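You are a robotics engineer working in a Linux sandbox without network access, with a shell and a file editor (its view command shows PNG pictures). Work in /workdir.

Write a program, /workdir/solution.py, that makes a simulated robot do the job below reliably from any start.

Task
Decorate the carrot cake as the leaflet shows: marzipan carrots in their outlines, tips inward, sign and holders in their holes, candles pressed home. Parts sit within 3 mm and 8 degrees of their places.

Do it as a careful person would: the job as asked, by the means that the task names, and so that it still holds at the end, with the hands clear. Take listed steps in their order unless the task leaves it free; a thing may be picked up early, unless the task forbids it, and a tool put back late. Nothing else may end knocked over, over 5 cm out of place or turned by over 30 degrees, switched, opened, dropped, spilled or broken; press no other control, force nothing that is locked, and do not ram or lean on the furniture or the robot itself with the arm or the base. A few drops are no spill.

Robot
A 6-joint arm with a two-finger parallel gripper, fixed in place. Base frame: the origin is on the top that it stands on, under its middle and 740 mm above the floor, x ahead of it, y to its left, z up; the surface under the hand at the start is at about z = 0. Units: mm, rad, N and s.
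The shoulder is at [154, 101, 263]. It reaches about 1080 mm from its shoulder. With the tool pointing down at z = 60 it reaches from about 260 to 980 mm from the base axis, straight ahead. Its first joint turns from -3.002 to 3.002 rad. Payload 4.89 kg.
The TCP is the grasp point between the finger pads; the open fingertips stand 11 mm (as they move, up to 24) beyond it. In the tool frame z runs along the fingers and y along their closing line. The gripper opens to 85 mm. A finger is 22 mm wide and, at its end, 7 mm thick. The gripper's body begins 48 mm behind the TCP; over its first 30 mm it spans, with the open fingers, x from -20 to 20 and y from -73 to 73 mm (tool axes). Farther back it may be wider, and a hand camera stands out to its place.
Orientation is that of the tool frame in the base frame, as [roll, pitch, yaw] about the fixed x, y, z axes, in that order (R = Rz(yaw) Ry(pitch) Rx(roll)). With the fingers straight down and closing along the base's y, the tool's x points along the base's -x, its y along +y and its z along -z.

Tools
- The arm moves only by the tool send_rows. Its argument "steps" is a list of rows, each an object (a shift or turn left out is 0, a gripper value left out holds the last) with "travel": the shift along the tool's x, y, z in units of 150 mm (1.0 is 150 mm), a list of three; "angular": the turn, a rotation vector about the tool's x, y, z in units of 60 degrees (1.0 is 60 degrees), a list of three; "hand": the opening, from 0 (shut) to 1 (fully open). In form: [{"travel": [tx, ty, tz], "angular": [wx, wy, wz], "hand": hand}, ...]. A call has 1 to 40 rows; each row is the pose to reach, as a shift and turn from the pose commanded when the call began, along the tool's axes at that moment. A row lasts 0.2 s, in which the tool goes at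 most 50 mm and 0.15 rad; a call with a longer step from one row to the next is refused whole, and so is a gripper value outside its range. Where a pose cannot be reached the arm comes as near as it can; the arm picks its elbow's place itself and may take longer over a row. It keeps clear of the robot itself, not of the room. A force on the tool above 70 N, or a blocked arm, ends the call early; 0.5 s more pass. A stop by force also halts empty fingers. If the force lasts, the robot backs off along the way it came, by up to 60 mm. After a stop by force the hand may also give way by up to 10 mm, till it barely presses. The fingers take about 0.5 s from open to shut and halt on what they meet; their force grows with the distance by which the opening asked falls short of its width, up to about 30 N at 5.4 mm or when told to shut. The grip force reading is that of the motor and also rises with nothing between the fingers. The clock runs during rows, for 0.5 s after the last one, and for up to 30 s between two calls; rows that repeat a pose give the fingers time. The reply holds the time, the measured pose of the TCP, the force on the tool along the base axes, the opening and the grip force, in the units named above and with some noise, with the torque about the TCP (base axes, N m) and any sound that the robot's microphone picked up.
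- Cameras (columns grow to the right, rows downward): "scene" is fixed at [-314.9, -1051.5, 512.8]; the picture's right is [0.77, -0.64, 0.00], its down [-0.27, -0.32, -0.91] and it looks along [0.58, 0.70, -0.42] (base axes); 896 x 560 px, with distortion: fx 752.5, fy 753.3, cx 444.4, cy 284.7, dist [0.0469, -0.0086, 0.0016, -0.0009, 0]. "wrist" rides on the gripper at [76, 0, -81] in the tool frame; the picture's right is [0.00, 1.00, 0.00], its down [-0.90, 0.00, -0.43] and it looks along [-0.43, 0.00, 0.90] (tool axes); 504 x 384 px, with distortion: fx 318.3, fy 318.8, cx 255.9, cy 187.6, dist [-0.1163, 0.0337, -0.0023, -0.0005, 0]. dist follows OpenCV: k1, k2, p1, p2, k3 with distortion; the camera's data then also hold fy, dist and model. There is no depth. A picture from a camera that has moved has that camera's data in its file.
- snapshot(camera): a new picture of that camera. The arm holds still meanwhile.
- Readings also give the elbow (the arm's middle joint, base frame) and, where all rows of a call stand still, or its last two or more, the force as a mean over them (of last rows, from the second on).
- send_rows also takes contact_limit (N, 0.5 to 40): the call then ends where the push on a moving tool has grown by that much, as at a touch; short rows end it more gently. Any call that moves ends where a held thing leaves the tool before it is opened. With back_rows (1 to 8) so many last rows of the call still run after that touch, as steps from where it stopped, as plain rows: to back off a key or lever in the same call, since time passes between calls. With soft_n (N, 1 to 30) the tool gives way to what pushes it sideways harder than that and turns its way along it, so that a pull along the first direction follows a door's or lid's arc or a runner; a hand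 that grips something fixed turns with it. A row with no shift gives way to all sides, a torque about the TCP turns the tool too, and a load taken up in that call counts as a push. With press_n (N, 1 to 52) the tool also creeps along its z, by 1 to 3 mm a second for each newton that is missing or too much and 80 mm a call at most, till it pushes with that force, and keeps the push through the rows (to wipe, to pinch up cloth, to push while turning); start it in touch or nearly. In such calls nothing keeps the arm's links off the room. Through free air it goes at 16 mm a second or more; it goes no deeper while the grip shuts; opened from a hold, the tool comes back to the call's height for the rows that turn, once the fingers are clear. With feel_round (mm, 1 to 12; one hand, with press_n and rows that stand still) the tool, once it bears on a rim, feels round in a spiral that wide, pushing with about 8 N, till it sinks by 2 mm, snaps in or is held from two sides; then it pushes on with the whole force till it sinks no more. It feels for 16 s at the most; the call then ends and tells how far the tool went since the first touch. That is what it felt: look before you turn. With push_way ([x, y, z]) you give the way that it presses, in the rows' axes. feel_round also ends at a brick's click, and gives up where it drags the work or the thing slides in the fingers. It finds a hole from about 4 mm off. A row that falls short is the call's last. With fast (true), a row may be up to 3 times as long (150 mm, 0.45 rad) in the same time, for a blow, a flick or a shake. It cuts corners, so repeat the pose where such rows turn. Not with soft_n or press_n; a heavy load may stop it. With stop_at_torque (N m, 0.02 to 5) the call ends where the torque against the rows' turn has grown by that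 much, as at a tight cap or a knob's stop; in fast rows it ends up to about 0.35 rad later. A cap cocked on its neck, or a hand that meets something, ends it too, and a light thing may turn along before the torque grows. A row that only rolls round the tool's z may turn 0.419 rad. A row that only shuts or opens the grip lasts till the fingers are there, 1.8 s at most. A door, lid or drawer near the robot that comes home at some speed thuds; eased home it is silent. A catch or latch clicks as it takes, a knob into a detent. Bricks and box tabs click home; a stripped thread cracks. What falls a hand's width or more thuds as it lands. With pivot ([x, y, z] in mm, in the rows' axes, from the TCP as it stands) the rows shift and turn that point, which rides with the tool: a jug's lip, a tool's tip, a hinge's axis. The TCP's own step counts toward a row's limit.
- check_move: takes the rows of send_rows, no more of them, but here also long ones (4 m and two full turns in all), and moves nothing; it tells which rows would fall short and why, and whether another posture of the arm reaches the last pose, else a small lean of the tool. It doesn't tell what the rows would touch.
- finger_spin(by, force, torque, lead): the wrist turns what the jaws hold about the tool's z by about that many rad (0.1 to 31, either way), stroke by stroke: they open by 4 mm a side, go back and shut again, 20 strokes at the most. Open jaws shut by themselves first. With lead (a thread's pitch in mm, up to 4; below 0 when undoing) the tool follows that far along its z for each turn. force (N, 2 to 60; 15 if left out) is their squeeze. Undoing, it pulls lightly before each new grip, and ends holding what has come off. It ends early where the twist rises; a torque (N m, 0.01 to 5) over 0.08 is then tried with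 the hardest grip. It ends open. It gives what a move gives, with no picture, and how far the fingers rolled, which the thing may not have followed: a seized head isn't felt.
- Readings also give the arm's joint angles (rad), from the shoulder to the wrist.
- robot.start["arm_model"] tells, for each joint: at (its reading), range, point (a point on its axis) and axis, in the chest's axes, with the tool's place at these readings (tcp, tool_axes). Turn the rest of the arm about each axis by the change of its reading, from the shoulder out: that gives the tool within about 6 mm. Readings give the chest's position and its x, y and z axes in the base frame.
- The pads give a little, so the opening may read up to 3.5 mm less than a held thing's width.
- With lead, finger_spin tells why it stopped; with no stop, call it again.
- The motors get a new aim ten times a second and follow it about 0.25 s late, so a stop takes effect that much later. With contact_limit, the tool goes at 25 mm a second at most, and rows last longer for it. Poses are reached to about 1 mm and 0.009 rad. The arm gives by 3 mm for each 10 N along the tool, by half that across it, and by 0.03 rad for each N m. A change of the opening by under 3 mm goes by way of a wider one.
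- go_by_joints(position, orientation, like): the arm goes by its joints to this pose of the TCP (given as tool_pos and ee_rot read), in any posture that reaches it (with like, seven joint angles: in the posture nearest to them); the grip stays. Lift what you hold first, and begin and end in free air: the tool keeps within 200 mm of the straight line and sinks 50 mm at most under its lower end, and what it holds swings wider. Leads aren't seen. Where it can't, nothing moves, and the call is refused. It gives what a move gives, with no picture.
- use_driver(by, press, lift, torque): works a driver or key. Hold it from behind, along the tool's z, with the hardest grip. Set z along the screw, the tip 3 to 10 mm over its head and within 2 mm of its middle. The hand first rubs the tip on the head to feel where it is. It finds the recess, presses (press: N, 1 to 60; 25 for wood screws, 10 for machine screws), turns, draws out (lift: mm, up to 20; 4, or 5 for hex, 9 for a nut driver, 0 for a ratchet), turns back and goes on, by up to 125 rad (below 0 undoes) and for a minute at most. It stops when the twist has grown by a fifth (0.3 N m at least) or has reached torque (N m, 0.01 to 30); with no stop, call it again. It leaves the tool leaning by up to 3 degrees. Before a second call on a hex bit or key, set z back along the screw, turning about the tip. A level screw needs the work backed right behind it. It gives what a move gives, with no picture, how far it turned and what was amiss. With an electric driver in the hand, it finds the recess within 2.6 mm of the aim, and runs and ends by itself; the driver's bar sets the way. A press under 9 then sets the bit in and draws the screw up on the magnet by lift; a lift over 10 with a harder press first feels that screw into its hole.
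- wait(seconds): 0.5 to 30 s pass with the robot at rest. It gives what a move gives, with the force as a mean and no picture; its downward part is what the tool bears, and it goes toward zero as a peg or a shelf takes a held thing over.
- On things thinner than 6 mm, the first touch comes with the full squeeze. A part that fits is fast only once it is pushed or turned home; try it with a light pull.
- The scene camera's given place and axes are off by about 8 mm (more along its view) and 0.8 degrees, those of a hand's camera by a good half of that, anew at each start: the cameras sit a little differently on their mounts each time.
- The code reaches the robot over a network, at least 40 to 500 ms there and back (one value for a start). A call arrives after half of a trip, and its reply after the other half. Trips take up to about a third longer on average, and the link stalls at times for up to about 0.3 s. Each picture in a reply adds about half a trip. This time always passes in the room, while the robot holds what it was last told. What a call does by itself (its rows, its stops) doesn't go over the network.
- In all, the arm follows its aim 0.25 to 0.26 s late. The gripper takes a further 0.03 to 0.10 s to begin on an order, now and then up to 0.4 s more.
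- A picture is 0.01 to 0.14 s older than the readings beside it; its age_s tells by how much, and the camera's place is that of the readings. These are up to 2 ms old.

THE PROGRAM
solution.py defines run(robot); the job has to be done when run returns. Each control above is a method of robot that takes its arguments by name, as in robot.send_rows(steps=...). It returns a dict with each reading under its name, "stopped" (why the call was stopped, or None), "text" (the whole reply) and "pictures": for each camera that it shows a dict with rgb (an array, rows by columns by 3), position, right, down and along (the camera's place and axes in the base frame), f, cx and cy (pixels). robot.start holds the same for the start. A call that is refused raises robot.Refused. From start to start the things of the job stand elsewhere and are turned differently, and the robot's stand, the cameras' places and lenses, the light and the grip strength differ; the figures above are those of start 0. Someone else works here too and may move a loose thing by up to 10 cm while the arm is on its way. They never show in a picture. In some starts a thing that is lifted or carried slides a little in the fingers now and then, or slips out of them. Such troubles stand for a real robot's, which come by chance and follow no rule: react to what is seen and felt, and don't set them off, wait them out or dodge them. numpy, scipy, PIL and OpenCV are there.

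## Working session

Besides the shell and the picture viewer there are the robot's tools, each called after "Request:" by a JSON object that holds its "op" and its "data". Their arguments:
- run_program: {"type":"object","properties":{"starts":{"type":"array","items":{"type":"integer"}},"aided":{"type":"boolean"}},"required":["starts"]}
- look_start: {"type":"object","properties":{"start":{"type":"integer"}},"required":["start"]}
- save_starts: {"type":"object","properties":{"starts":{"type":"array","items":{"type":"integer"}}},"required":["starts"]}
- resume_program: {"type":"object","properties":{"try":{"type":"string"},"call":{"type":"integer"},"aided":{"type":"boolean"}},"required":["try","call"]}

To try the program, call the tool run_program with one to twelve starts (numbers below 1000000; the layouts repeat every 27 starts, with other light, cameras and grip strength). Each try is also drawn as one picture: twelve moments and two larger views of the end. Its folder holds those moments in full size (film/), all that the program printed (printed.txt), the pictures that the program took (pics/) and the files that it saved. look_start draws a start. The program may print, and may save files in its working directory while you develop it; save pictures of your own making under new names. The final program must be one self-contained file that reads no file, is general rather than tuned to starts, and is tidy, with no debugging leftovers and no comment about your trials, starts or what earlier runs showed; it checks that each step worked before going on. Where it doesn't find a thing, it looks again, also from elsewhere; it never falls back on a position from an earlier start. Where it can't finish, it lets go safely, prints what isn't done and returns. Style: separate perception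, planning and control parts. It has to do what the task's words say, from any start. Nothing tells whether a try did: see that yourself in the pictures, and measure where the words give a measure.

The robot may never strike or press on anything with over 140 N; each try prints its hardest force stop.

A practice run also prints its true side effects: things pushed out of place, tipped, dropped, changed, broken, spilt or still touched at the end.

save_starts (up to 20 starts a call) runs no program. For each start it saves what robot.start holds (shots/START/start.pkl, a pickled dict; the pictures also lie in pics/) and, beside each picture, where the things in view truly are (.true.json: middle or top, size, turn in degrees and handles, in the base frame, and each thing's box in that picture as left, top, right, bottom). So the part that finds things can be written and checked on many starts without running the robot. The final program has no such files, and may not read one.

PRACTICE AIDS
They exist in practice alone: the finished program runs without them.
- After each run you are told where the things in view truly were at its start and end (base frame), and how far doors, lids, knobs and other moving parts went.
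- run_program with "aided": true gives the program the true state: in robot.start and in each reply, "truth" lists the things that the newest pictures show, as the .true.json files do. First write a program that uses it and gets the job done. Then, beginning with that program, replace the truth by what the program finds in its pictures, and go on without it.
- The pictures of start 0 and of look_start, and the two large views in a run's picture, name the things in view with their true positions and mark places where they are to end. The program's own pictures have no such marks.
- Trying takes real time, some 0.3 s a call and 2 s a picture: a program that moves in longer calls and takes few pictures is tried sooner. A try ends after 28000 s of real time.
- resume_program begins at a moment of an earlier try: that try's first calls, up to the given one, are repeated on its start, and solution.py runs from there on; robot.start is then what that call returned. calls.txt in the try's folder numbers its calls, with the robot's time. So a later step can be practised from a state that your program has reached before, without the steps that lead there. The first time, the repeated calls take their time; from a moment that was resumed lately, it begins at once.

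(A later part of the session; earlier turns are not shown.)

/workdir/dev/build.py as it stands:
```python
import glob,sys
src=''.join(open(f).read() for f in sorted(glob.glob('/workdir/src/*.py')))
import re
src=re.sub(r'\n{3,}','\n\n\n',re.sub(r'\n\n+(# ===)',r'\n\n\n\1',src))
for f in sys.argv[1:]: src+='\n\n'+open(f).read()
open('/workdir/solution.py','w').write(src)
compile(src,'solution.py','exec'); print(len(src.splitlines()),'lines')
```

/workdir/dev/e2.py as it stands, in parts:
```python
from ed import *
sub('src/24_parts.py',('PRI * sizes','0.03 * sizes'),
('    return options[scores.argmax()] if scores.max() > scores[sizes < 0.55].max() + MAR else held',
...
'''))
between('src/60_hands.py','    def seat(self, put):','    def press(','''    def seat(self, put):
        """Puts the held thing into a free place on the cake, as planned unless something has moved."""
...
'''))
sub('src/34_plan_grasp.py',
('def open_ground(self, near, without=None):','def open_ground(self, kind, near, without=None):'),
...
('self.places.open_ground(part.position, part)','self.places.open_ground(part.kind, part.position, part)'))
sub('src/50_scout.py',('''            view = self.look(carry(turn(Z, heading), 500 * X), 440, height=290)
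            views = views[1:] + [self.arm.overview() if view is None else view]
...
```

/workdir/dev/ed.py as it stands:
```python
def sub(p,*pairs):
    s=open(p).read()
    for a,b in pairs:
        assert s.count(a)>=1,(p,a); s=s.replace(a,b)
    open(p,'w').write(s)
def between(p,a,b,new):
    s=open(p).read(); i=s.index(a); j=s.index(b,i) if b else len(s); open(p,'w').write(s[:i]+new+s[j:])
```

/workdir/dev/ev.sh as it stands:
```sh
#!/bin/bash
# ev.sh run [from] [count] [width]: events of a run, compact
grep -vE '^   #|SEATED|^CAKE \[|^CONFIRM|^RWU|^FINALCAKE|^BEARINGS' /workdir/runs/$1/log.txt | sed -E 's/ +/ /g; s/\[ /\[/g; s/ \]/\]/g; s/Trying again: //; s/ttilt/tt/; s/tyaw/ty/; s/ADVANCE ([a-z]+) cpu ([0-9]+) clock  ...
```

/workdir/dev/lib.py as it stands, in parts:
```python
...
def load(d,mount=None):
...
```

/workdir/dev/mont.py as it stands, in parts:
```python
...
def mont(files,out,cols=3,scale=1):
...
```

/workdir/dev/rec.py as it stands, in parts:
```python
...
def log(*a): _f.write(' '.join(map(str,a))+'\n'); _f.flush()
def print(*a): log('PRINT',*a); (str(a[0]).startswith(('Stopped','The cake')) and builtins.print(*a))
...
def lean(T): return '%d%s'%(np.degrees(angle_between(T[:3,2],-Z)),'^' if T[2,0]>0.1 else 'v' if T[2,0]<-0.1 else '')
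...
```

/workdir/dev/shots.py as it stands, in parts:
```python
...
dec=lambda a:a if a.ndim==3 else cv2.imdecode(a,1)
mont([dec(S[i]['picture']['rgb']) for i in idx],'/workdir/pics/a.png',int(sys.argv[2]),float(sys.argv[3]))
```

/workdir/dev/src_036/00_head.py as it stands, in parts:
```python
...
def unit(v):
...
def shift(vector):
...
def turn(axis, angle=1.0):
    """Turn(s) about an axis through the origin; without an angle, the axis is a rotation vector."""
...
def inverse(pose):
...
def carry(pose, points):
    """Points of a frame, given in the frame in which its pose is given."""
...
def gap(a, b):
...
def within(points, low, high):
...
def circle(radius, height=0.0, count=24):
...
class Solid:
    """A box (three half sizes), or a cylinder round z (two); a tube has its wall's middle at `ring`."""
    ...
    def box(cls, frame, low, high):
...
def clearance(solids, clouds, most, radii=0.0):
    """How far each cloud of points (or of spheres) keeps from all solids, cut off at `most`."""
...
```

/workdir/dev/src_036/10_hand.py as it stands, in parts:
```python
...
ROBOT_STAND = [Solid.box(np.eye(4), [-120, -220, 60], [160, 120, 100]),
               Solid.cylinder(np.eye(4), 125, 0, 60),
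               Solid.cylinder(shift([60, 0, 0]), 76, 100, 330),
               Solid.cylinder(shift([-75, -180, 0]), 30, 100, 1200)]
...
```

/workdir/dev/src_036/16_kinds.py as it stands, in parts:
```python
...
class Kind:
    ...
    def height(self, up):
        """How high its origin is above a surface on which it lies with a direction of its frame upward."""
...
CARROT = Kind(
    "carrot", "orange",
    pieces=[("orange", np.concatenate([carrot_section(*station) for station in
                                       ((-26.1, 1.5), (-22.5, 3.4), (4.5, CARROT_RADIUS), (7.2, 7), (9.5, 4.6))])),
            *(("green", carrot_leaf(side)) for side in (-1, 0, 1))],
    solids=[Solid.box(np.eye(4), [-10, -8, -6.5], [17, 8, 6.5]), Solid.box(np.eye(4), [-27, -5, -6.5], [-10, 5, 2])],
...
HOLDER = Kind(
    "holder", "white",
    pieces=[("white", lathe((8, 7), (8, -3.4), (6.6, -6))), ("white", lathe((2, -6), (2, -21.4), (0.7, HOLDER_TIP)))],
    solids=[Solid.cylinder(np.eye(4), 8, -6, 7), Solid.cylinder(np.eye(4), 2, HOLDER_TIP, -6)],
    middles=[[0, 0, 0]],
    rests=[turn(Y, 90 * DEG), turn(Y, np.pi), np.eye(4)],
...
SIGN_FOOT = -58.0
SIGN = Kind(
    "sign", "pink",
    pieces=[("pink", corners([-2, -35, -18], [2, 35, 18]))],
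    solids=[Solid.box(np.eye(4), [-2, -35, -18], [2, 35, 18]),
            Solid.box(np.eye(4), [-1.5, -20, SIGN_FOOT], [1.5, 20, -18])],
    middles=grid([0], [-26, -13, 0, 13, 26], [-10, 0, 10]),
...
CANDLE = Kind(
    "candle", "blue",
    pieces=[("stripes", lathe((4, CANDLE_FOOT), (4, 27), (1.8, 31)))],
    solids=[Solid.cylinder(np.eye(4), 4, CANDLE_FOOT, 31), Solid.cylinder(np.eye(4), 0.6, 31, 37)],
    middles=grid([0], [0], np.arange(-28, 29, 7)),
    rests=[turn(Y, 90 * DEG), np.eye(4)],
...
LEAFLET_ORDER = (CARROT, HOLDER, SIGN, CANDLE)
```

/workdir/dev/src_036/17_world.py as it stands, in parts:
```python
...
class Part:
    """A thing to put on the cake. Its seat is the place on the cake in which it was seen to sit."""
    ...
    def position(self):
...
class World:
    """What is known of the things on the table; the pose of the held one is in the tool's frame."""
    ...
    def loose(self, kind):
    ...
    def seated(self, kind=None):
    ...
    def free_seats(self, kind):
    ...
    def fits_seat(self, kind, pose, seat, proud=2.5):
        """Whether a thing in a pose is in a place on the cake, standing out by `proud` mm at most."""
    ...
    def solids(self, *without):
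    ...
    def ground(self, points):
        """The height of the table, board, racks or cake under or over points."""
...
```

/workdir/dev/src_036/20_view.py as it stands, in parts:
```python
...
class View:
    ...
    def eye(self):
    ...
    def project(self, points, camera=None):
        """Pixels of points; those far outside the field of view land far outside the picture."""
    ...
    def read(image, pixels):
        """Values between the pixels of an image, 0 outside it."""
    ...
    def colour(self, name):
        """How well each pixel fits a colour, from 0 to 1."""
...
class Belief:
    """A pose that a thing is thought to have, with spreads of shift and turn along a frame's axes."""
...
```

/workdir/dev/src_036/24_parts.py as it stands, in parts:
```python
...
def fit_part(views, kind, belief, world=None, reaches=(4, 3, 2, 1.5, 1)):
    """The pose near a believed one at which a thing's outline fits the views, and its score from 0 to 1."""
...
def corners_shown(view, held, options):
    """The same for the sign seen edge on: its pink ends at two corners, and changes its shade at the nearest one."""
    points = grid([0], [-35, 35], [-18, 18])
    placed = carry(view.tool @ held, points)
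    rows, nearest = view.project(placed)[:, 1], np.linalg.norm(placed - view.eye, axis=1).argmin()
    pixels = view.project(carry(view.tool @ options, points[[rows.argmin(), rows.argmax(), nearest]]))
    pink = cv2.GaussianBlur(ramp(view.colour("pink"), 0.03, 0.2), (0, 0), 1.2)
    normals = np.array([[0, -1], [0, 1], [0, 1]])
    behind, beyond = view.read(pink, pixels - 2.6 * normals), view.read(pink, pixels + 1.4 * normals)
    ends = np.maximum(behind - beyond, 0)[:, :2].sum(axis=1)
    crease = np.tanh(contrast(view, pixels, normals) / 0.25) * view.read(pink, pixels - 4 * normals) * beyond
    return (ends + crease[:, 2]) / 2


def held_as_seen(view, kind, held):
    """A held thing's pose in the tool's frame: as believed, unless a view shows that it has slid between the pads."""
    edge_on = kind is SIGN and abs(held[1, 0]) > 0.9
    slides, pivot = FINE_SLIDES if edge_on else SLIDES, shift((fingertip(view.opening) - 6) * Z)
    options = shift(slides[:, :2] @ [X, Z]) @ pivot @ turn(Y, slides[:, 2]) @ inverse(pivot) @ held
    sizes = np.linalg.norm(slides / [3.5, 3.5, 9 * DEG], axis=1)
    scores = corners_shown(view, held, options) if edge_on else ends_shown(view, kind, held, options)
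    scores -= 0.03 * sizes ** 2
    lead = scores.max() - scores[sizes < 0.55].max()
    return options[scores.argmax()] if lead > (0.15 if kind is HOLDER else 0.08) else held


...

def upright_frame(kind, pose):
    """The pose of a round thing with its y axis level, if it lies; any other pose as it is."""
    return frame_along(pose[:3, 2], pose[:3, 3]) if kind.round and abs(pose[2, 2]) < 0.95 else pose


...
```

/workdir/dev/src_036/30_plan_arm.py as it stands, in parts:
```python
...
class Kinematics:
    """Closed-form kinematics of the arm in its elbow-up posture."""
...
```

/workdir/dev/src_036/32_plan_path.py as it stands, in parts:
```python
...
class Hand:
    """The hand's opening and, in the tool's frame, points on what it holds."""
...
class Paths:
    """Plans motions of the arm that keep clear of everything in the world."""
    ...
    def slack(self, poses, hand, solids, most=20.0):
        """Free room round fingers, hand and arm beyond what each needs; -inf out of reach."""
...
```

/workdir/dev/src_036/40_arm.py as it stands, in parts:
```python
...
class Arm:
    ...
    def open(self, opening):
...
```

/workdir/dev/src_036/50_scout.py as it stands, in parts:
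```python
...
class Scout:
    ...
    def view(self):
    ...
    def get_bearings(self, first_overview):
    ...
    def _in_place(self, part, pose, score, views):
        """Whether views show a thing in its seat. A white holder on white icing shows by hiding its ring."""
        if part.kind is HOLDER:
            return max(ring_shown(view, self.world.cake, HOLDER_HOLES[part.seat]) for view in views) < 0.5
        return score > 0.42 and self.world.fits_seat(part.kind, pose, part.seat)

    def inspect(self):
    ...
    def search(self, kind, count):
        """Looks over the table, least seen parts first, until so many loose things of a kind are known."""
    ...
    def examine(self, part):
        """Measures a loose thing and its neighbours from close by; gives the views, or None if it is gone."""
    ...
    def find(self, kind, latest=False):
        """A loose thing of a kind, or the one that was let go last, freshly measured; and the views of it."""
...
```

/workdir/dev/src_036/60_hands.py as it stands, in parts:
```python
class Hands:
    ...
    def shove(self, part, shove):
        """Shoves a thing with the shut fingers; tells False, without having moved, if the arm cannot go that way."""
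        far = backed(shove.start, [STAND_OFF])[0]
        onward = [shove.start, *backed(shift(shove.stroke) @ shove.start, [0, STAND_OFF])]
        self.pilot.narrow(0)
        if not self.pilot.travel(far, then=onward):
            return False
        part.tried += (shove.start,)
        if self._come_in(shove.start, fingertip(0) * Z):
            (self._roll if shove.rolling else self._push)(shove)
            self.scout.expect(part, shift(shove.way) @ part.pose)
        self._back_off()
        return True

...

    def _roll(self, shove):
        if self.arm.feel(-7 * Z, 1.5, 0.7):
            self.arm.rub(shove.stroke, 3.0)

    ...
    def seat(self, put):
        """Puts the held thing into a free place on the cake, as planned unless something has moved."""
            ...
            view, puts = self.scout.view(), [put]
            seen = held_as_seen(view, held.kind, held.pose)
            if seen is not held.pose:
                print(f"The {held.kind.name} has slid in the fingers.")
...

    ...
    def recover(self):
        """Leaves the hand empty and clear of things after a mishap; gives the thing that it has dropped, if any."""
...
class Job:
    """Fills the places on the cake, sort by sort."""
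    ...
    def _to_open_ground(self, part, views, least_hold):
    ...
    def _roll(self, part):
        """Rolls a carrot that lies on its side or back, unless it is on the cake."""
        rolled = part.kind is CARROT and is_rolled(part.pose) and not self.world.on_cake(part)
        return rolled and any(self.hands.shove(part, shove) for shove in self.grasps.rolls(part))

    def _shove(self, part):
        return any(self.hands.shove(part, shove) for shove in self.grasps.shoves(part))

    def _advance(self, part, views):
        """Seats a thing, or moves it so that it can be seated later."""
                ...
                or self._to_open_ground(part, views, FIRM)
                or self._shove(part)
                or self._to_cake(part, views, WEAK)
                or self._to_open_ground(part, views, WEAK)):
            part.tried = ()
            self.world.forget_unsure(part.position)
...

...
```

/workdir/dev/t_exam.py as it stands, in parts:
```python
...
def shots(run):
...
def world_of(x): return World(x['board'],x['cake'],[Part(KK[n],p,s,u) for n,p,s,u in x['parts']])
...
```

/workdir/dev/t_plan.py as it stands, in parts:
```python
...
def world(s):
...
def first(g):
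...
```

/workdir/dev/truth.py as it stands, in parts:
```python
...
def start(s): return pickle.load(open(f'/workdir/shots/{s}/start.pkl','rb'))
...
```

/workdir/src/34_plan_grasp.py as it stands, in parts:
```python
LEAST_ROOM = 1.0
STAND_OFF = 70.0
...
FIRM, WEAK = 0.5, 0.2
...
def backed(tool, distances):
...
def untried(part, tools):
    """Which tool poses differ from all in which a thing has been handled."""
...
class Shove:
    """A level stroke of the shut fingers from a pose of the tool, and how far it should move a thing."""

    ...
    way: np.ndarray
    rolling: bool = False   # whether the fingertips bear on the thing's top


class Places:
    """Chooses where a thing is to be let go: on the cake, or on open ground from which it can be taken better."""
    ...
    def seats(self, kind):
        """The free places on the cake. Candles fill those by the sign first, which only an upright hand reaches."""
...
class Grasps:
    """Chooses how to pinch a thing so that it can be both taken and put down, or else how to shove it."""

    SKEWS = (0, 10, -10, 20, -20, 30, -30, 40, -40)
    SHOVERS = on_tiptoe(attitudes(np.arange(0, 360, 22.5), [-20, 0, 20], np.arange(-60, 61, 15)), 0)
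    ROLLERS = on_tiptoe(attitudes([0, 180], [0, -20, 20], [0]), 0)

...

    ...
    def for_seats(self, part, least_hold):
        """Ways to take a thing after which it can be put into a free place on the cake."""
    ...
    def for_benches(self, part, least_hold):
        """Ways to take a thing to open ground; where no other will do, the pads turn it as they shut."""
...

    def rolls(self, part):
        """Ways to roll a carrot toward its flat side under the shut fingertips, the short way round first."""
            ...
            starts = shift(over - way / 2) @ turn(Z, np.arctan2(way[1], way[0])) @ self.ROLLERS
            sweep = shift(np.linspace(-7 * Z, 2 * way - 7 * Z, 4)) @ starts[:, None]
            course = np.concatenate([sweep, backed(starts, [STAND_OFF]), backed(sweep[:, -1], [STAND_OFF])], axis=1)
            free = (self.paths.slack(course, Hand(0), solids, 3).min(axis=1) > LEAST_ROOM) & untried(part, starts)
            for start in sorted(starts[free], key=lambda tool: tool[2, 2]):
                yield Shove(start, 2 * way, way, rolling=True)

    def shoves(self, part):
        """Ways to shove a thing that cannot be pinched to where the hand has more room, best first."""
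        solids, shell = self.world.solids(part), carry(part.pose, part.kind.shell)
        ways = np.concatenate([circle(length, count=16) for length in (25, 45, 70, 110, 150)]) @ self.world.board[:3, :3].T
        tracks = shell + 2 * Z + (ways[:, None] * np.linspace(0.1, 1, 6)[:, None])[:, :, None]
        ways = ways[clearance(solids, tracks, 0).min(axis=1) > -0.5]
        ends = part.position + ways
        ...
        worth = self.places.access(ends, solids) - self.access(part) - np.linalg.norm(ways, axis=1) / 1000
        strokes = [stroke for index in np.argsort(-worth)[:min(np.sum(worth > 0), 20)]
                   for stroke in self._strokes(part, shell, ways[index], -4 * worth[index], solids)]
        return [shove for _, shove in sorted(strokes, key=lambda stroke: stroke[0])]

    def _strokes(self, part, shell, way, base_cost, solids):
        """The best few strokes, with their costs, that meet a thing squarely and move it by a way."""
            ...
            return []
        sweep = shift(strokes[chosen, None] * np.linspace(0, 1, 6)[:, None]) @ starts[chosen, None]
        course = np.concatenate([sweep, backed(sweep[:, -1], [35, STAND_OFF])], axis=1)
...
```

```bash
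cd /workdir && cat > dev/e1.py <<'E'
from ed import *
sub('src/34_plan_grasp.py',('''        ways = np.concatenate([circle(length, count=16) for length in (25, 45, 70, 110, 150)]) @ self.world.board[:3, :3].T
        tracks = shell + 2 * Z + (ways[:, None] * np.linspace(0.1, 1, 6)[:, None])[:, :, None]
''','''        ways = np.concatenate([circle(length, count=16) for length in self.SHOVE_LENGTHS]) @ self.world.board[:3, :3].T
        tracks = shell + 2 * Z + (ways[:, None] * np.linspace(0.1, 1, 10)[:, None])[:, :, None]
'''),('''    SHOVERS =''','''    SHOVE_LENGTHS = (25, 45, 70, 110, 150)
    SHOVERS ='''),('strokes[chosen, None] * np.linspace(0, 1, 6)[:, None]','strokes[chosen, None] * np.linspace(0, 1, 12)[:, None]'))
E
./py dev/e1.py; head -12 dev/t_plan.py; cat > dev/t_rand.py <<'E'
from t_41 import *
import os,collections
if not os.path.exists('dev/boards.pkl'):
    B=[]
    for r in sorted(glob.glob('runs/036_*')):
        x=pickle.load(open(r+'/shots.pkl','rb'))[12]; n=int(r.split('start')[1])%27
        if n not in [b[0] for b in B]: B.append((n,x['board'],x['cake']))
    pickle.dump(B,open('dev/boards.pkl','wb'))
B=pickle.load(open('dev/boards.pkl','rb'))
def case(seed):
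    rng=np.random.default_rng(seed)
    n,board,cake=B[rng.integers(len(B))]; st=pickle.load(open(f'shots/{n}/start.pkl','rb'))
    w=World(board,cake,[Part(k,board@h) for k in LEAFLET_ORDER for h in k.homes])
    while True:
        kind,rest=[(CARROT,0),(CARROT,0),(HOLDER,0),(HOLDER,0),(HOLDER,1)][rng.integers(5)]; R=kind.rests[rest]
        loc=np.array([rng.uniform(-210,125),rng.uniform(-330,330),0]); p=carry(board,loc); g=w.ground(p)
        pose=shift([*p[:2],g+kind.height(R[2,:3])])@turn(Z,rng.uniform(0,6.3))@R
        if g<=10 and clearance(w.solids()+ROBOT_STAND,carry(pose,kind.shell),1)>-0.3 and clearance(w.solids()[2:]+[Solid.box(np.eye(4), [-120, -220, 0], [160, 120, 100])],carry(pose,kind.shell),30)<15 and not within(p[:2],[-110,-210],[150,110]): break
    part=Part(kind,upright_frame(kind,pose)); w.parts.append(part)
    return n,loc,rest,part,Grasps(Places(Paths(Kinematics(st),w)))
def plan(G,part):
    for name,f in (('seat',lambda:G.for_seats(part,FIRM)),('bench',lambda:G.for_benches(part,FIRM)),('shove',lambda:G.shoves(part)),('wseat',lambda:G.for_seats(part,WEAK)),('wbench',lambda:G.for_benches(part,WEAK))):
        p,_=first(f())
        if p: return name,p
    return 'NONE',None
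if __name__=='__main__':
    C=collections.Counter(); t0=time.time()
    for seed in eval(sys.argv[1]):
        n,loc,rest,part,G=case(seed); name,p=plan(G,part); C[name]+=1
        if name=='NONE' or len(sys.argv)>2:
            ax=G.world.board[:3,:3].T@part.pose[:3,2*part.kind.round]
            print(seed,'L',n,part.kind.name,rest,loc[:2].round(),'base',part.position[:2].round(),'yaw',round(np.degrees(np.arctan2(ax[1],ax[0]))),'cake',round(gap(part.position[:2],G.world.cake[:2,3])),name,flush=True)
    print(C,round(time.time()-t0))
E
./py dev/t_rand.py "[0]"; (timeout 500 ./py dev/t_rand.py "range(1,130)" > /tmp/r1.txt 2>&1 & timeout 500 ./py dev/t_rand.py "range(130,260)" > /tmp/r2.txt 2>&1; wait); cat /tmp/r1.txt /tmp/r2.txt | head -70
```

```text
from t_shape import *
W=pickle.load(open('dev/worlds.pkl','rb')); KK={k.name:k for k in LEAFLET_ORDER}
def world(s):
    w=World(tboard(s),C[s][1]); w.parts=[Part(KK[n],frame_along(p[:3,2],p[:3,3]) if KK[n].round else p) for n,p in W[s]]
    w.parts+=[Part(SIGN,w.board@shift([*SIGN_STAND,68]))]+[Part(CANDLE,w.board@shift([x,CANDLE_RACK_Y,41])) for x in RACK_HOLES_X]
    return w,Grasps(Places(Paths(Kinematics(TR.start(s)),w)))
def lean(T): return '%d'%np.degrees(angle_between(T[:3,2],-Z))
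def first(g):
    t=time.process_time(); p=next(iter(g),None); return p,time.process_time()-t
def show(part,pick):
    g=pick.grip; c=carry(pick.held,g.frame[:3,3]); sk=np.degrees(np.linalg.norm(rotation_vector(pick.grasp@pick.held)))
    return f"g{part.kind.grips.index(g)} o{pick.opening:.0f} l{lean(part.pose@pick.grasp)}>{lean(pick.put.pose@inverse(pick.held))} pad({c[0]:.0f},{fingertip(g.width)-c[2]:.0f}) sk{sk:.0f} d{pick.put.drop:.0f} aw{part.kind.awkward(pick.put.pose[2,:3]):.1f}"
Counter({'shove': 1}) 2
17 L 10 carrot 0 [-81. -47.] base [ 232. -417.] yaw -139 cake 121 NONE
25 L 8 carrot 0 [-200.   87.] base [ 566. -113.] yaw 5 cake 114 NONE
42 L 24 carrot 0 [-143. -325.] base [ 154. -169.] yaw 14 cake 356 NONE
58 L 8 carrot 0 [-135. -111.] base [ 368. -179.] yaw 6 cake 117 NONE
112 L 16 carrot 0 [-24. 114.] base [ 189. -356.] yaw -156 cake 116 NONE
Counter({'bench': 65, 'seat': 41, 'shove': 15, 'NONE': 5, 'wbench': 3}) 86
136 L 9 carrot 0 [-40. 294.] base [ 162. -171.] yaw 76 cake 286 NONE
156 L 9 carrot 0 [-168.  246.] base [  36. -221.] yaw 95 cake 238 NONE
159 L 9 holder 0 [-167.  256.] base [  37. -211.] yaw -84 cake 247 NONE
169 L 9 holder 0 [-189.  123.] base [  17. -345.] yaw 170 cake 134 NONE
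188 L 2 carrot 0 [ 60. -41.] base [ 374. -461.] yaw -141 cake 118 NONE
238 L 10 holder 1 [-192.  138.] base [ 120. -232.] yaw -77 cake 113 NONE
256 L 2 carrot 0 [ -93. -184.] base [ 221. -605.] yaw -15 cake 198 NONE
Counter({'bench': 73, 'seat': 34, 'shove': 15, 'NONE': 7, 'wbench': 1}) 100
```

```bash
cd /workdir && cat > dev/e1.py <<'E'
from ed import *
sub('src/34_plan_grasp.py',('''            sweep = shift(np.linspace(-7 * Z, 2 * way - 7 * Z, 4)) @ starts[:, None]
            course = np.concatenate([sweep, backed(starts, [STAND_OFF]), backed(sweep[:, -1], [STAND_OFF])], axis=1)
            free = (self.paths.slack(course, Hand(0), solids, 3).min(axis=1) > LEAST_ROOM) & untried(part, starts)
            for start in sorted(starts[free], key=lambda tool: tool[2, 2]):
                yield Shove(start, 2 * way, way, rolling=True)
''','''            for start in self._rubbers(part, starts, 2 * way, solids):
                yield Shove(start, 2 * way, way, on_top=True)
'''),('''    def rolls(self, part):''','''    def _rubbers(self, part, starts, stroke, solids):
        """Those poses over a thing from which the shut fingers have room for a stroke on its top, upright first."""
        sweep = shift(np.linspace(-7 * Z, stroke - 7 * Z, 4)) @ starts[:, None]
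        course = np.concatenate([sweep, backed(starts, [35, STAND_OFF]), backed(sweep[:, -1], [35, STAND_OFF])], axis=1)
        free = (self.paths.slack(course, Hand(0), solids, 3).min(axis=1) > LEAST_ROOM) & untried(part, starts)
        return sorted(starts[free], key=lambda tool: tool[2, 2])

    def rolls(self, part):'''),
('''        strokes = [stroke for index in np.argsort(-worth)[:min(np.sum(worth > 0), 20)]
                   for stroke in self._strokes(part, shell, ways[index], -4 * worth[index], solids)]
        return [shove for _, shove in sorted(strokes, key=lambda stroke: stroke[0])]
''','''        return [(ways[index], worth[index]) for index in np.argsort(-worth)[:np.sum(worth > 0)]]

    def shoves(self, part):
        """Ways to shove a thing that cannot be pinched to where the hand has more room, best first."""
        solids, shell = self.world.solids(part), carry(part.pose, part.kind.shell)
        for lengths in ((25, 45, 70), (110, 150)):
            strokes = [stroke for way, worth in self._ways_to_room(part, lengths)[:20]
                       for stroke in self._strokes(part, shell, way, -4 * worth, solids)]
            yield from (shove for _, shove in sorted(strokes, key=lambda stroke: stroke[0]))

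    def drags(self, part):
        """Ways to drag a thing under the shut fingertips, for when they cannot get behind it."""
        solids, shell = self.world.solids(part), carry(part.pose, part.kind.shell)
        starts = shift(shell[shell[:, 2] > shell[:, 2].max() - 1].mean(axis=0) + 3.5 * Z) @ self.SHOVERS
        for way, _ in self._ways_to_room(part, (25, 50)):
            yield from (Shove(start, way, way, on_top=True) for start in self._rubbers(part, starts, way, solids)[:2])
'''),('''    def shoves(self, part):
        """Ways to shove a thing that cannot be pinched to where the hand has more room, best first."""
        solids, shell = self.world.solids(part), carry(part.pose, part.kind.shell)
        ways = np.concatenate([circle(length, count=16) for length in self.SHOVE_LENGTHS])''','''    def _ways_to_room(self, part, lengths):
        """Free, level shifts of a thing after which the hand has more room round it, with their worth, best first."""
        solids, shell = self.world.solids(part), carry(part.pose, part.kind.shell)
        ways = np.concatenate([circle(length, count=16) for length in lengths])'''),
('    SHOVE_LENGTHS = (25, 45, 70, 110, 150)\n',''),
("rolling: bool = False   #","on_top: bool = False    #"))
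sub('src/60_hands.py',('(self._roll if shove.rolling else self._push)','(self._rub if shove.on_top else self._push)'),('def _roll(self, shove)','def _rub(self, shove)'),
('''        return rolled and any(self.hands.shove(part, shove) for shove in self.grasps.rolls(part))

    def _shove(self, part):
        return any(self.hands.shove(part, shove) for shove in self.grasps.shoves(part))
''','''        return rolled and self._shove(part, self.grasps.rolls(part))

    def _shove(self, part, shoves):
        return any(self.hands.shove(part, shove) for shove in shoves)
'''),('or self._shove(part)\n','or self._shove(part, self.grasps.shoves(part))\n'),
('''                or self._to_open_ground(part, views, WEAK)):''','''                or self._to_open_ground(part, views, WEAK)
                or self._shove(part, self.grasps.drags(part))):'''))
sub('dev/t_rand.py',("('wbench',lambda:G.for_benches(part,WEAK))","('wbench',lambda:G.for_benches(part,WEAK)),('drag',lambda:G.drags(part))"),("name,flush","name,(p.way.round(),lean(p.start)) if name in('drag','shove') else '',flush"))
E
./py dev/e1.py; ./py dev/t_rand.py "[17,25,42,58,112,136,156,159,169,188,238,256]" v
```

```text
17 L 10 carrot 0 [-81. -47.] base [ 232. -417.] yaw -139 cake 121 shove (array([-106., -106.,   -0.]), '24')
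25 L 8 carrot 0 [-200.   87.] base [ 566. -113.] yaw 5 cake 114 NONE 
42 L 24 carrot 0 [-143. -325.] base [ 154. -169.] yaw 14 cake 356 drag (array([10., 23.,  0.]), '59')
58 L 8 carrot 0 [-135. -111.] base [ 368. -179.] yaw 6 cake 117 drag (array([-19.,  46.,   0.]), '14')
112 L 16 carrot 0 [-24. 114.] base [ 189. -356.] yaw -156 cake 116 drag (array([-35.,  35.,   0.]), '14')
136 L 9 carrot 0 [-40. 294.] base [ 162. -171.] yaw 76 cake 286 NONE 
156 L 9 carrot 0 [-168.  246.] base [  36. -221.] yaw 95 cake 238 NONE 
159 L 9 holder 0 [-167.  256.] base [  37. -211.] yaw -84 cake 247 NONE 
169 L 9 holder 0 [-189.  123.] base [  17. -345.] yaw 170 cake 134 NONE 
188 L 2 carrot 0 [ 60. -41.] base [ 374. -461.] yaw -141 cake 118 drag (array([ 19., -46.,  -0.]), '14')
238 L 10 holder 1 [-192.  138.] base [ 120. -232.] yaw -77 cake 113 NONE 
256 L 2 carrot 0 [ -93. -184.] base [ 221. -605.] yaw -15 cake 198 drag (array([-50.,  -0.,   0.]), '14')
Counter({'NONE': 6, 'drag': 5, 'shove': 1}) 43
```

```bash
cd /workdir && dev/ev.sh 036_start64 1 70 250 | grep -n -i -E "sign|HOVER 0 d.*LOW F|slid" | head -40; echo; dev/ev.sh 036_start62 1 70 520 | grep "LOW False"; grep DOUBT runs/036_*/log.txt | cut -c1-170
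```

```text
15:FIND  | EX sign [410.6 -189.6 67.8] tilt 2 yaw -0 err [1. 0.1 -0.2] tt 4 ty -90.0 | c53 | TOOK sign grip 0 o20>4.1 30^ pad(0,17)  | HOVER 0 d0 29^ pt6
16:PRINT The sign has slid in the fingers.
17:PRINT the hand cannot bring the sign there. | HOVER -1 d0 54 pt58
18:FIND  | EX sign [384.8 -360. 18.] GONE | EX sign [375.9 -385.8 12.] tilt 90 textup yaw -95 err [-0. 0.4 0.] tt 90 ty 131.0 | c55 | TOOK sign grip 1 o85>69.8 45v pad(8,-1)  | HOVER 0 d0 38^ pt6
19:PRINT The sign has slid in the fingers. | HOVER 0 d0 26^ pt6 | CAKE? | HOVER 0 d0 25^ pt7 | LOW False  | HOVER 0 d0 25^ pt7 | LOW False (2.2, 0)  | HOVER 0 d0 26^ pt7 | LOW False (-2.2, 0)  | HOVER 0 d0 25^ pt7 | LOW False (0, 1.8)  | HOVER 0 d0 26^ 
20:PRINT The sign has slid in the fingers. | HOVER 0 d0 31^ pt7
21:PRINT The sign has slid in the fingers. | HOVER 0 d0 26^ pt7 | LOW False  | HOVER 0 d0 26^ pt7 | LOW False (2.2, 0)  | HOVER 0 d0 25^ pt7 | LOW False (-2.2, 0)  | HOVER 0 d0 26^ pt7 | LOW False (0, 1.8)  | HOVER 0 d0 26^ pt7 | LOW False (0, -1.8)  | 
22:PRINT the sign does not go into its place. | HOVER -1 d0 45v pt78
23:FIND  | EX sign [379.5 -363.8 12.] tilt 90 textup yaw 172 err [-0.5 -0.5 0.] tt 90 ty 131.0 | c60 | TOOK sign grip 1 o85>69.8 45v pad(8,-1)  | HOVER 0 d0 39^ pt6
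24:PRINT The sign has slid in the fingers. | HOVER 0 d0 26^ pt6 | CAKE? | HOVER 0 d0 26^ pt6 | LOW False  | HOVER 0 d0 26^ pt6 | LOW False (2.2, 0)  | HOVER 0 d0 26^ pt6 | LOW False (-2.2, 0)  | HOVER 0 d0 26^ pt6 | LOW False (0, 1.8)  | HOVER 0 d0 26^ 
25:PRINT the sign does not go into its place. | HOVER -1 d0 45v pt78
26:FIND  | EX sign [379.5 -365.6 17.9] tilt 109 textup yaw 40 err [-1.8 -0.7 12.5] tt 90 ty 129.0 | c65
27:PRINT the sign is no longer where it was.
28:FIND  | EX sign [379.8 -365.7 12.] tilt 90 textup yaw 22 err [-0.6 -0.1 0.] tt 90 ty 129.0 | c65 | TOOK sign grip 1 o85>70.0 44^ pad(-9,-1)  | HOVER 0 d0 38v pt6 | CAKE? | HOVER 0 d0 38v pt6
29:PRINT The sign has slid in the fingers. | HOVER 0 d0 36v pt6 | LOW False  | HOVER 0 d0 36v pt6 | LOW True (2.2, 0) 
32:DOUBT sign 0 0.53 [1.2 -0.1 4.3] [-1.2 -0.2 -0.6] err [0. -0.1 3.7] tt 10 ty 98.0

FIND  | EX holder [245. -448.1 17.6] tilt 99 yaw -161 err [-0.1 -0.1 0.1] tt 97 ty -72.0 | c43 | TOOK holder grip 0 o32>15.6 38v pad(-4,5)  | HOVER 1 d3 59^ pt0 | CAKE? | HOVER 1 d3 59^ pt0 | LOW False  | HOVER 1 d3 59^ pt0 | LOW False (2.2, 0)  | HOVER 1 d3 59^ pt0 | LOW False (-2.2, 0)  | HOVER 1 d3 59^ pt0 | LOW False (0, 1.8)  | HOVER 1 d3 59^ pt0 | LOW False (0, -1.8)  | HOVER 1 d3 59^ pt0 | LOW False (4.5, 0)  | HOVER 1 d3 59^ pt0 | LOW False (-4.5, 0)  | HOVER 1 d3 59^ pt0 | LOW True (7, 0) 
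runs/036_start105/log.txt:DOUBT candle 2 0.42 [1.  1.2 0. ] [ 1.7 -1.5  0. ] err [ 1.2 -0.9  0.4] ttilt 0 tyaw 16.0
runs/036_start2/log.txt:DOUBT candle 0 0.31 [-1.4 -0.4  1.9] [-3.5  2.6 -0. ] err [ 0.9 -0.9  2.3] ttilt 0 tyaw 103.0
runs/036_start2/log.txt:DOUBT candle 0 0.34 [-0.4  0.2  0.3] [-1.5  1.4 -0. ] err [ 0.1 -0.1  0.7] ttilt 0 tyaw 103.0
runs/036_start2/log.txt:DOUBT candle 0 0.41 [-0.7 -0.9 -0.2] [-2.8  1.8  0. ] err [ 1.1 -0.2  0.3] ttilt 0 tyaw 103.0
runs/036_start2/log.txt:DOUBT candle 3 0.36 [ 0.4 -0.9 -0.5] [-1.5 -2.5 -0. ] err [ 0.8  1.2 -0.2] ttilt 0 tyaw 87.0
runs/036_start2/log.txt:DOUBT candle 3 0.41 [-0.5 -1.5 -0.6] [-3.   0.4 -0. ] err [ 1.6  0.4 -0.3] ttilt 0 tyaw 87.0
runs/036_start37/log.txt:DOUBT sign 0 0.48 [-0.5 -0.2  3.2] [-1.1 -1.8 -0.3] err [0.3 0.4 2.7] ttilt 7 tyaw 98.0
runs/036_start64/log.txt:DOUBT sign 0 0.53 [ 1.2 -0.1  4.3] [-1.2 -0.2 -0.6] err [ 0.  -0.1  3.7] ttilt 10 tyaw 98.0
```

```bash
cd /workdir && cat > dev/t_64.py <<'E'
from t_exam import *
np.set_printoptions(precision=1,suppress=True)
S=shots('036_start64'); last=None; ims=[]
for i,x in enumerate(S):
    if x['held'] and x['held'][0]=='sign' and x['tag']=='seat':
        h=x['held'][1]; v=x['view']; t=[t for t in x['truth'] if 'sign' in t['name']]
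        if last is not None and np.allclose(h,last): continue
        last=h; P=v.tool@h; est=held_as_seen(v,SIGN,h)
        print(i,'o',v.opening,'truth-belief',t and v.tool[:3,:3].T@(t[0]['centre']-carry(P,[0,0,-20])),'tilt',t and t[0]['tilt'],'est shift foot',carry(est,SIGN_FOOT*Z)-carry(h,SIGN_FOOT*Z))
        im=np.ascontiguousarray(v.rgb.astype(np.uint8))
        for p in v.project(carry(P,np.r_[SIGN.points,[[0,18,-58],[0,-18,-58]]])): cv2.circle(im,(int(p[0]),int(p[1])),2,(0,255,0),-1)
        cv2.putText(im,str(i),(5,20),0,0.7,(255,255,0),2); ims.append(im)
mont(ims[:9],'pics/a.png',3,1)
E
./py dev/t_64.py
```

```text
88 o 4.1 truth-belief [-0.1  0.1  0.7] tilt 6 est shift foot [6.3 0.  9.9]
98 o 69.8 truth-belief [-0.4  0.6  0.2] tilt 6 est shift foot [14.3  0.   7.4]
99 o 69.8 truth-belief [-8.   0.6 -1.6] tilt 18 est shift foot [0. 0. 0.]
107 o 69.8 truth-belief [-5.1 -0.4 -2.6] tilt 16 est shift foot [ 3.4 -0.   6.4]
108 o 69.8 truth-belief [-6.1 -0.2 -6.7] tilt 21 est shift foot [0. 0. 0.]
126 o 69.8 truth-belief [-0.2 -0.5  0.9] tilt 6 est shift foot [14.4  0.   7.4]
127 o 69.8 truth-belief [-8.5 -0.1 -2. ] tilt 19 est shift foot [0. 0. 0.]
153 o 70.0 truth-belief [-1.3 -0.1  2.4] tilt 2 est shift foot [0. 0. 0.]
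157 o 70.0 truth-belief [-0.6 -0.6  0.7] tilt 2 est shift foot [0. 0. 0.]
```

View /workdir/pics/a.png

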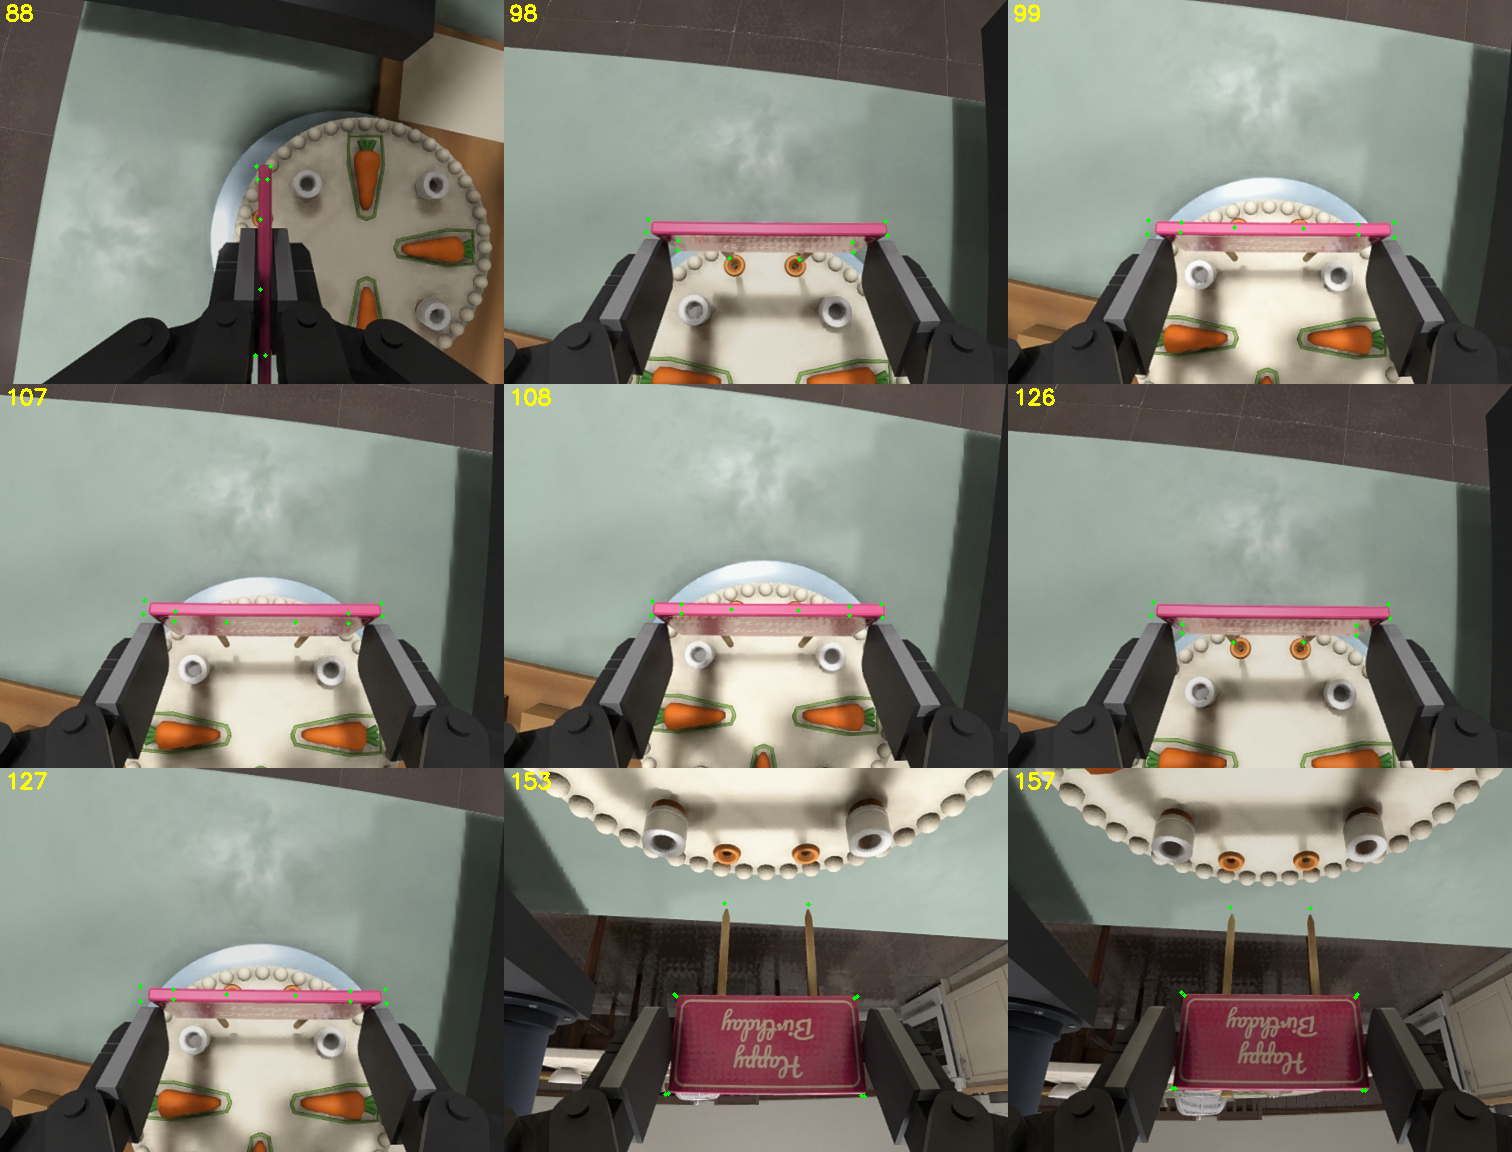

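```bash
cd /workdir && cat > dev/e1.py <<'E'
from ed import *
sub('src/24_parts.py',('''    behind, beyond = view.read(pink, pixels - 2.6 * normals), view.read(pink, pixels + 1.4 * normals)
''','''    pixels = np.minimum(pixels, view.size - 1)
    behind, beyond = view.read(pink, pixels - 2.6 * normals), view.read(pink, pixels + 1.4 * normals)
'''),('''    edge_on = kind is SIGN and abs(held[1, 0]) > 0.9
''','''    edge_on = kind is SIGN and abs(held[1, 0]) > 0.9
    if kind is SIGN and not edge_on and abs(unit(carry(inverse(view.tool @ held), view.eye))[0]) < 0.4:
        return held     # seen at such a slant, its face mirrors what is beyond it
'''))
sub('src/60_hands.py',('''            seen = held_as_seen(view, held.kind, held.pose)
''','''            by_feel = held.kind is SIGN and len(probes) > len(self.PROBES) - 3      # little of it shows in the hand
            seen = held.pose if by_feel else held_as_seen(view, held.kind, held.pose)
'''))
E
./py dev/e1.py; ./py dev/t_64.py | head -3;  ./py dev/t_sign.py | cut -c1-70 | awk 'NR%3==1'; cat > dev/t_cand.py <<'E'
from t_exam import *
np.set_printoptions(precision=2,suppress=True,linewidth=200)
for r in sorted(glob.glob('runs/036_*')):
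    S=shots(r[5:]); A={0:[],1:[]}; B={0:[],1:[]}
    for a,b in zip(S,S[1:]):
        if not(a['tag']==b['tag']=='inspect/track_cake'): continue
        w=world_of(b)
        if len(w.seated(HOLDER))<4: continue
        V=[a['view'],b['view']]
        for k in range(4):
            P=w.cake@CANDLE.seats[k]; there=int(k not in w.free_seats(CANDLE))
            w2=World(w.board,w.cake,w.parts+[Part(CANDLE,P,k)]*(1-there))
            p,sc=fit_part(V,CANDLE,Belief(P,[2,2,2,.06,.06,.08]),w2); A[there].append(sc)
            B[there].append(max(v.read(v.colour('blue')*v.clear,v.project(carry(p,np.linspace(-10*Z,29*Z,30)))).mean() for v in V))
    if A[1]: print(r[5:],'score there',np.sort(A[1])[:3],'not',np.sort(A[0])[-3:],'blue there',np.sort(B[1])[:3],'not',np.sort(B[0])[-3:])
E
./py dev/t_cand.py; grep -h "SEATED" runs/036_*/log.txt | awk '{print $2,$4}' | sort -k1,1 -k2,2n | awk '{c[$1]++; if(c[$1]<=6) s[$1]=s[$1]" "$2} END{for(k in s)print k,c[k],s[k]}'
```

```text
88 o 4.1 truth-belief [-0.1  0.1  0.7] tilt 6 est shift foot [0. 0. 0.]
98 o 69.8 truth-belief [-0.4  0.6  0.2] tilt 6 est shift foot [0. 0. 0.]
99 o 69.8 truth-belief [-8.   0.6 -1.6] tilt 18 est shift foot [0. 0. 0.]
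0 40 [ 0.3 -0.6  0. ] est [0. 0. 0.] foot err [-0.3  0.6] truth-true [
3 40 [4.6 2.3 8.1] est [4.  2.5 7.5] foot err [-1.2  0.3] truth-true [
6 40 [ -4.4  -2.7 -10.9] est [ -5.1  -2.  -11.2] foot err [-0.9  0.6] 
9 7 [-0.  -0.4  0. ] est [0. 0. 0.] foot err [0.  0.4] truth-true [ 0.
12 7 [-2.4  4.2 11.7] est [-2.4  4.  12. ] foot err [ 0.2 -0.2] truth-
15 7 [ -4.7   2.2 -11.8] est [ -5.1   2.5 -11.2] foot err [0.1 0.4] tr
18 2 [0.4 0.1 0. ] est [0. 0. 0.] foot err [-0.4 -0.1] truth-true [-0.
21 105 [ 0. -0.  0.] est [0. 0. 0.] foot err [-0.  0.] truth-true [-0.
036_start105 score there [0.44 0.49 0.49] not [0.19 0.2  0.22] blue there [0.48 0.51 0.52] not [0. 0. 0.]
036_start16 score there [0.53 0.53 0.57] not [0.14 0.15 0.27] blue there [0.47 0.53 0.55] not [0. 0. 0.]
036_start163 score there [0.44 0.5  0.54] not [0.19 0.2  0.22] blue there [0.57 0.58 0.6 ] not [0. 0. 0.]
036_start2 score there [0.32 0.37 0.4 ] not [0.19 0.19 0.2 ] blue there [0.46 0.49 0.55] not [0. 0. 0.]
036_start35 score there [0.42 0.43 0.48] not [0.19 0.21 0.22] blue there [0.24 0.35 0.47] not [0. 0. 0.]
036_start37 score there [0.44 0.44 0.46] not [0.17 0.22 0.24] blue there [0.38 0.48 0.5 ] not [0. 0. 0.]
036_start62 score there [0.54 0.54 0.55] not [0.18 0.23 0.25] blue there [0.34 0.43 0.45] not [0. 0. 0.]
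036_start64 score there [0.32 0.42 0.43] not [0.17 0.17 0.2 ] blue there [0.34 0.36 0.54] not [0. 0. 0.]
036_start7 score there [0.48 0.52 0.52] not [0.19 0.19 0.24] blue there [0.53 0.56 0.58] not [0. 0. 0.]
carrot 323  0.57 0.68 0.70 0.70 0.70 0.71
candle 90  0.43 0.45 0.46 0.46 0.46 0.46
holder 288  0.17 0.18 0.19 0.19 0.20 0.20
sign 45  0.43 0.46 0.49 0.50 0.52 0.52
```

```bash
cd /workdir && cat > dev/e1.py <<'E'
from ed import *
sub('src/24_parts.py',('''def upright_frame(''','''def colour_shown(view, kind, pose):
    """The share of a thing's upper end that a view shows in its colour."""
    end = kind.shell[kind.shell[:, 2] > kind.shell[:, 2].max() - 25] * [0.5, 0.5, 1]
    return view.read(view.colour(kind.colour) * view.clear, view.project(carry(pose, end))).mean()


def upright_frame('''))
sub('src/50_scout.py',('''        return score > 0.42 and self.world.fits_seat(part.kind, pose, part.seat)
''','''        coloured = max(colour_shown(view, part.kind, pose) for view in views) > 0.2
        least_score = 0.27 if coloured and part.kind is not CARROT else 0.42
        return score > least_score and self.world.fits_seat(part.kind, pose, part.seat)
'''))
sub('dev/t_cand.py',("max(v.read(v.colour('blue')*v.clear,v.project(carry(p,np.linspace(-10*Z,29*Z,30)))).mean() for v in V)","max(colour_shown(v,CANDLE,p) for v in V)"),("range(4)","range(len(CANDLE.seats))"),("np.set_p","CANDLE=eval(sys.argv[1]); np.set_p"))
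E
./py dev/e1.py; (./py dev/t_cand.py CANDLE | cut -c1-13,62- > /tmp/a.txt & ./py dev/t_cand.py SIGN; wait; cat /tmp/a.txt)
cat > dev/ex8.py <<'E'
MAX_REAL=1500
def _work(s):
    s.scout.get_bearings(s.overview)
    for kind in (CARROT, HOLDER): s.scout.search(kind, len(kind.seats))
    ch=[p for p in s.world.loose(HOLDER) if within(carry(inverse(s.world.board),p.position)[:2],[-121,-195],[76,-165])]
    if ch:
        part=ch[0]
        for _ in range(3):
            views=s.scout.examine(part)
            if not views: part,views=s.scout.find(HOLDER,latest=True)
            try: s._advance(part,views)
            except Trouble as t: log('PRINT',t); s.hands.recover()
            if s.world.seated(): return
            part=s.world.loose(HOLDER)[-1]
        return
    for part in s.world.loose(CARROT)[:2]+s.world.loose(HOLDER)[:4]:
        if not s.scout.examine(part): continue
        s.grasps.access=lambda p:-1
        if s._shove(part,s.grasps.drags(part)): s.scout.examine(s.world.loose(part.kind)[-1])
Job.work=_work
E
./py dev/build.py dev/rec.py dev/ex8.py
```

```text
036_start105 score there [0.65 0.66 0.7 ] not [0.09] blue there [0.89 0.96 0.99] not [0.]
036_start16 score there [0.6  0.7  0.72] not [0.09] blue there [0.87 0.89 0.9 ] not [0.]
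036_start163 score there [0.63 0.67 0.74] not [0.07] blue there [0.89 0.89 0.91] not [0.]
036_start2 score there [0.54 0.67 0.72] not [0.04] blue there [0.88 0.9  0.9 ] not [0.]
036_start35 score there [0.61 0.64 0.68] not [0.05] blue there [0.71 0.83 0.88] not [0.]
036_start37 score there [0.48 0.48 0.51] not [0.06] blue there [0.61 0.72 0.73] not [0.]
036_start62 score there [0.52 0.54 0.64] not [0.06] blue there [0.7  0.85 0.87] not [0.]
036_start64 score there [0.42 0.51 0.53] not [0.05 0.05 0.06] blue there [0.57 0.64 0.74] not [0. 0. 0.]
036_start7 score there [0.56 0.68 0.71] not [0.06] blue there [0.8  0.89 0.89] not [0.]
036_start105 ] blue there [0.65 0.65 0.65] not [0. 0. 0.]
036_start16 s blue there [0.57 0.63 0.65] not [0. 0. 0.]
036_start163 ] blue there [0.66 0.67 0.68] not [0. 0. 0.]
036_start2 scblue there [0.62 0.63 0.66] not [0. 0. 0.]
036_start35 s blue there [0.41 0.54 0.65] not [0. 0. 0.]
036_start37 s blue there [0.61 0.61 0.62] not [0. 0. 0.]
036_start62 s blue there [0.51 0.52 0.6 ] not [0. 0. 0.]
036_start64 s blue there [0.54 0.55 0.59] not [0. 0. 0.]
036_start7 scblue there [0.61 0.63 0.63] not [0. 0. 0.]
2771 lines
```

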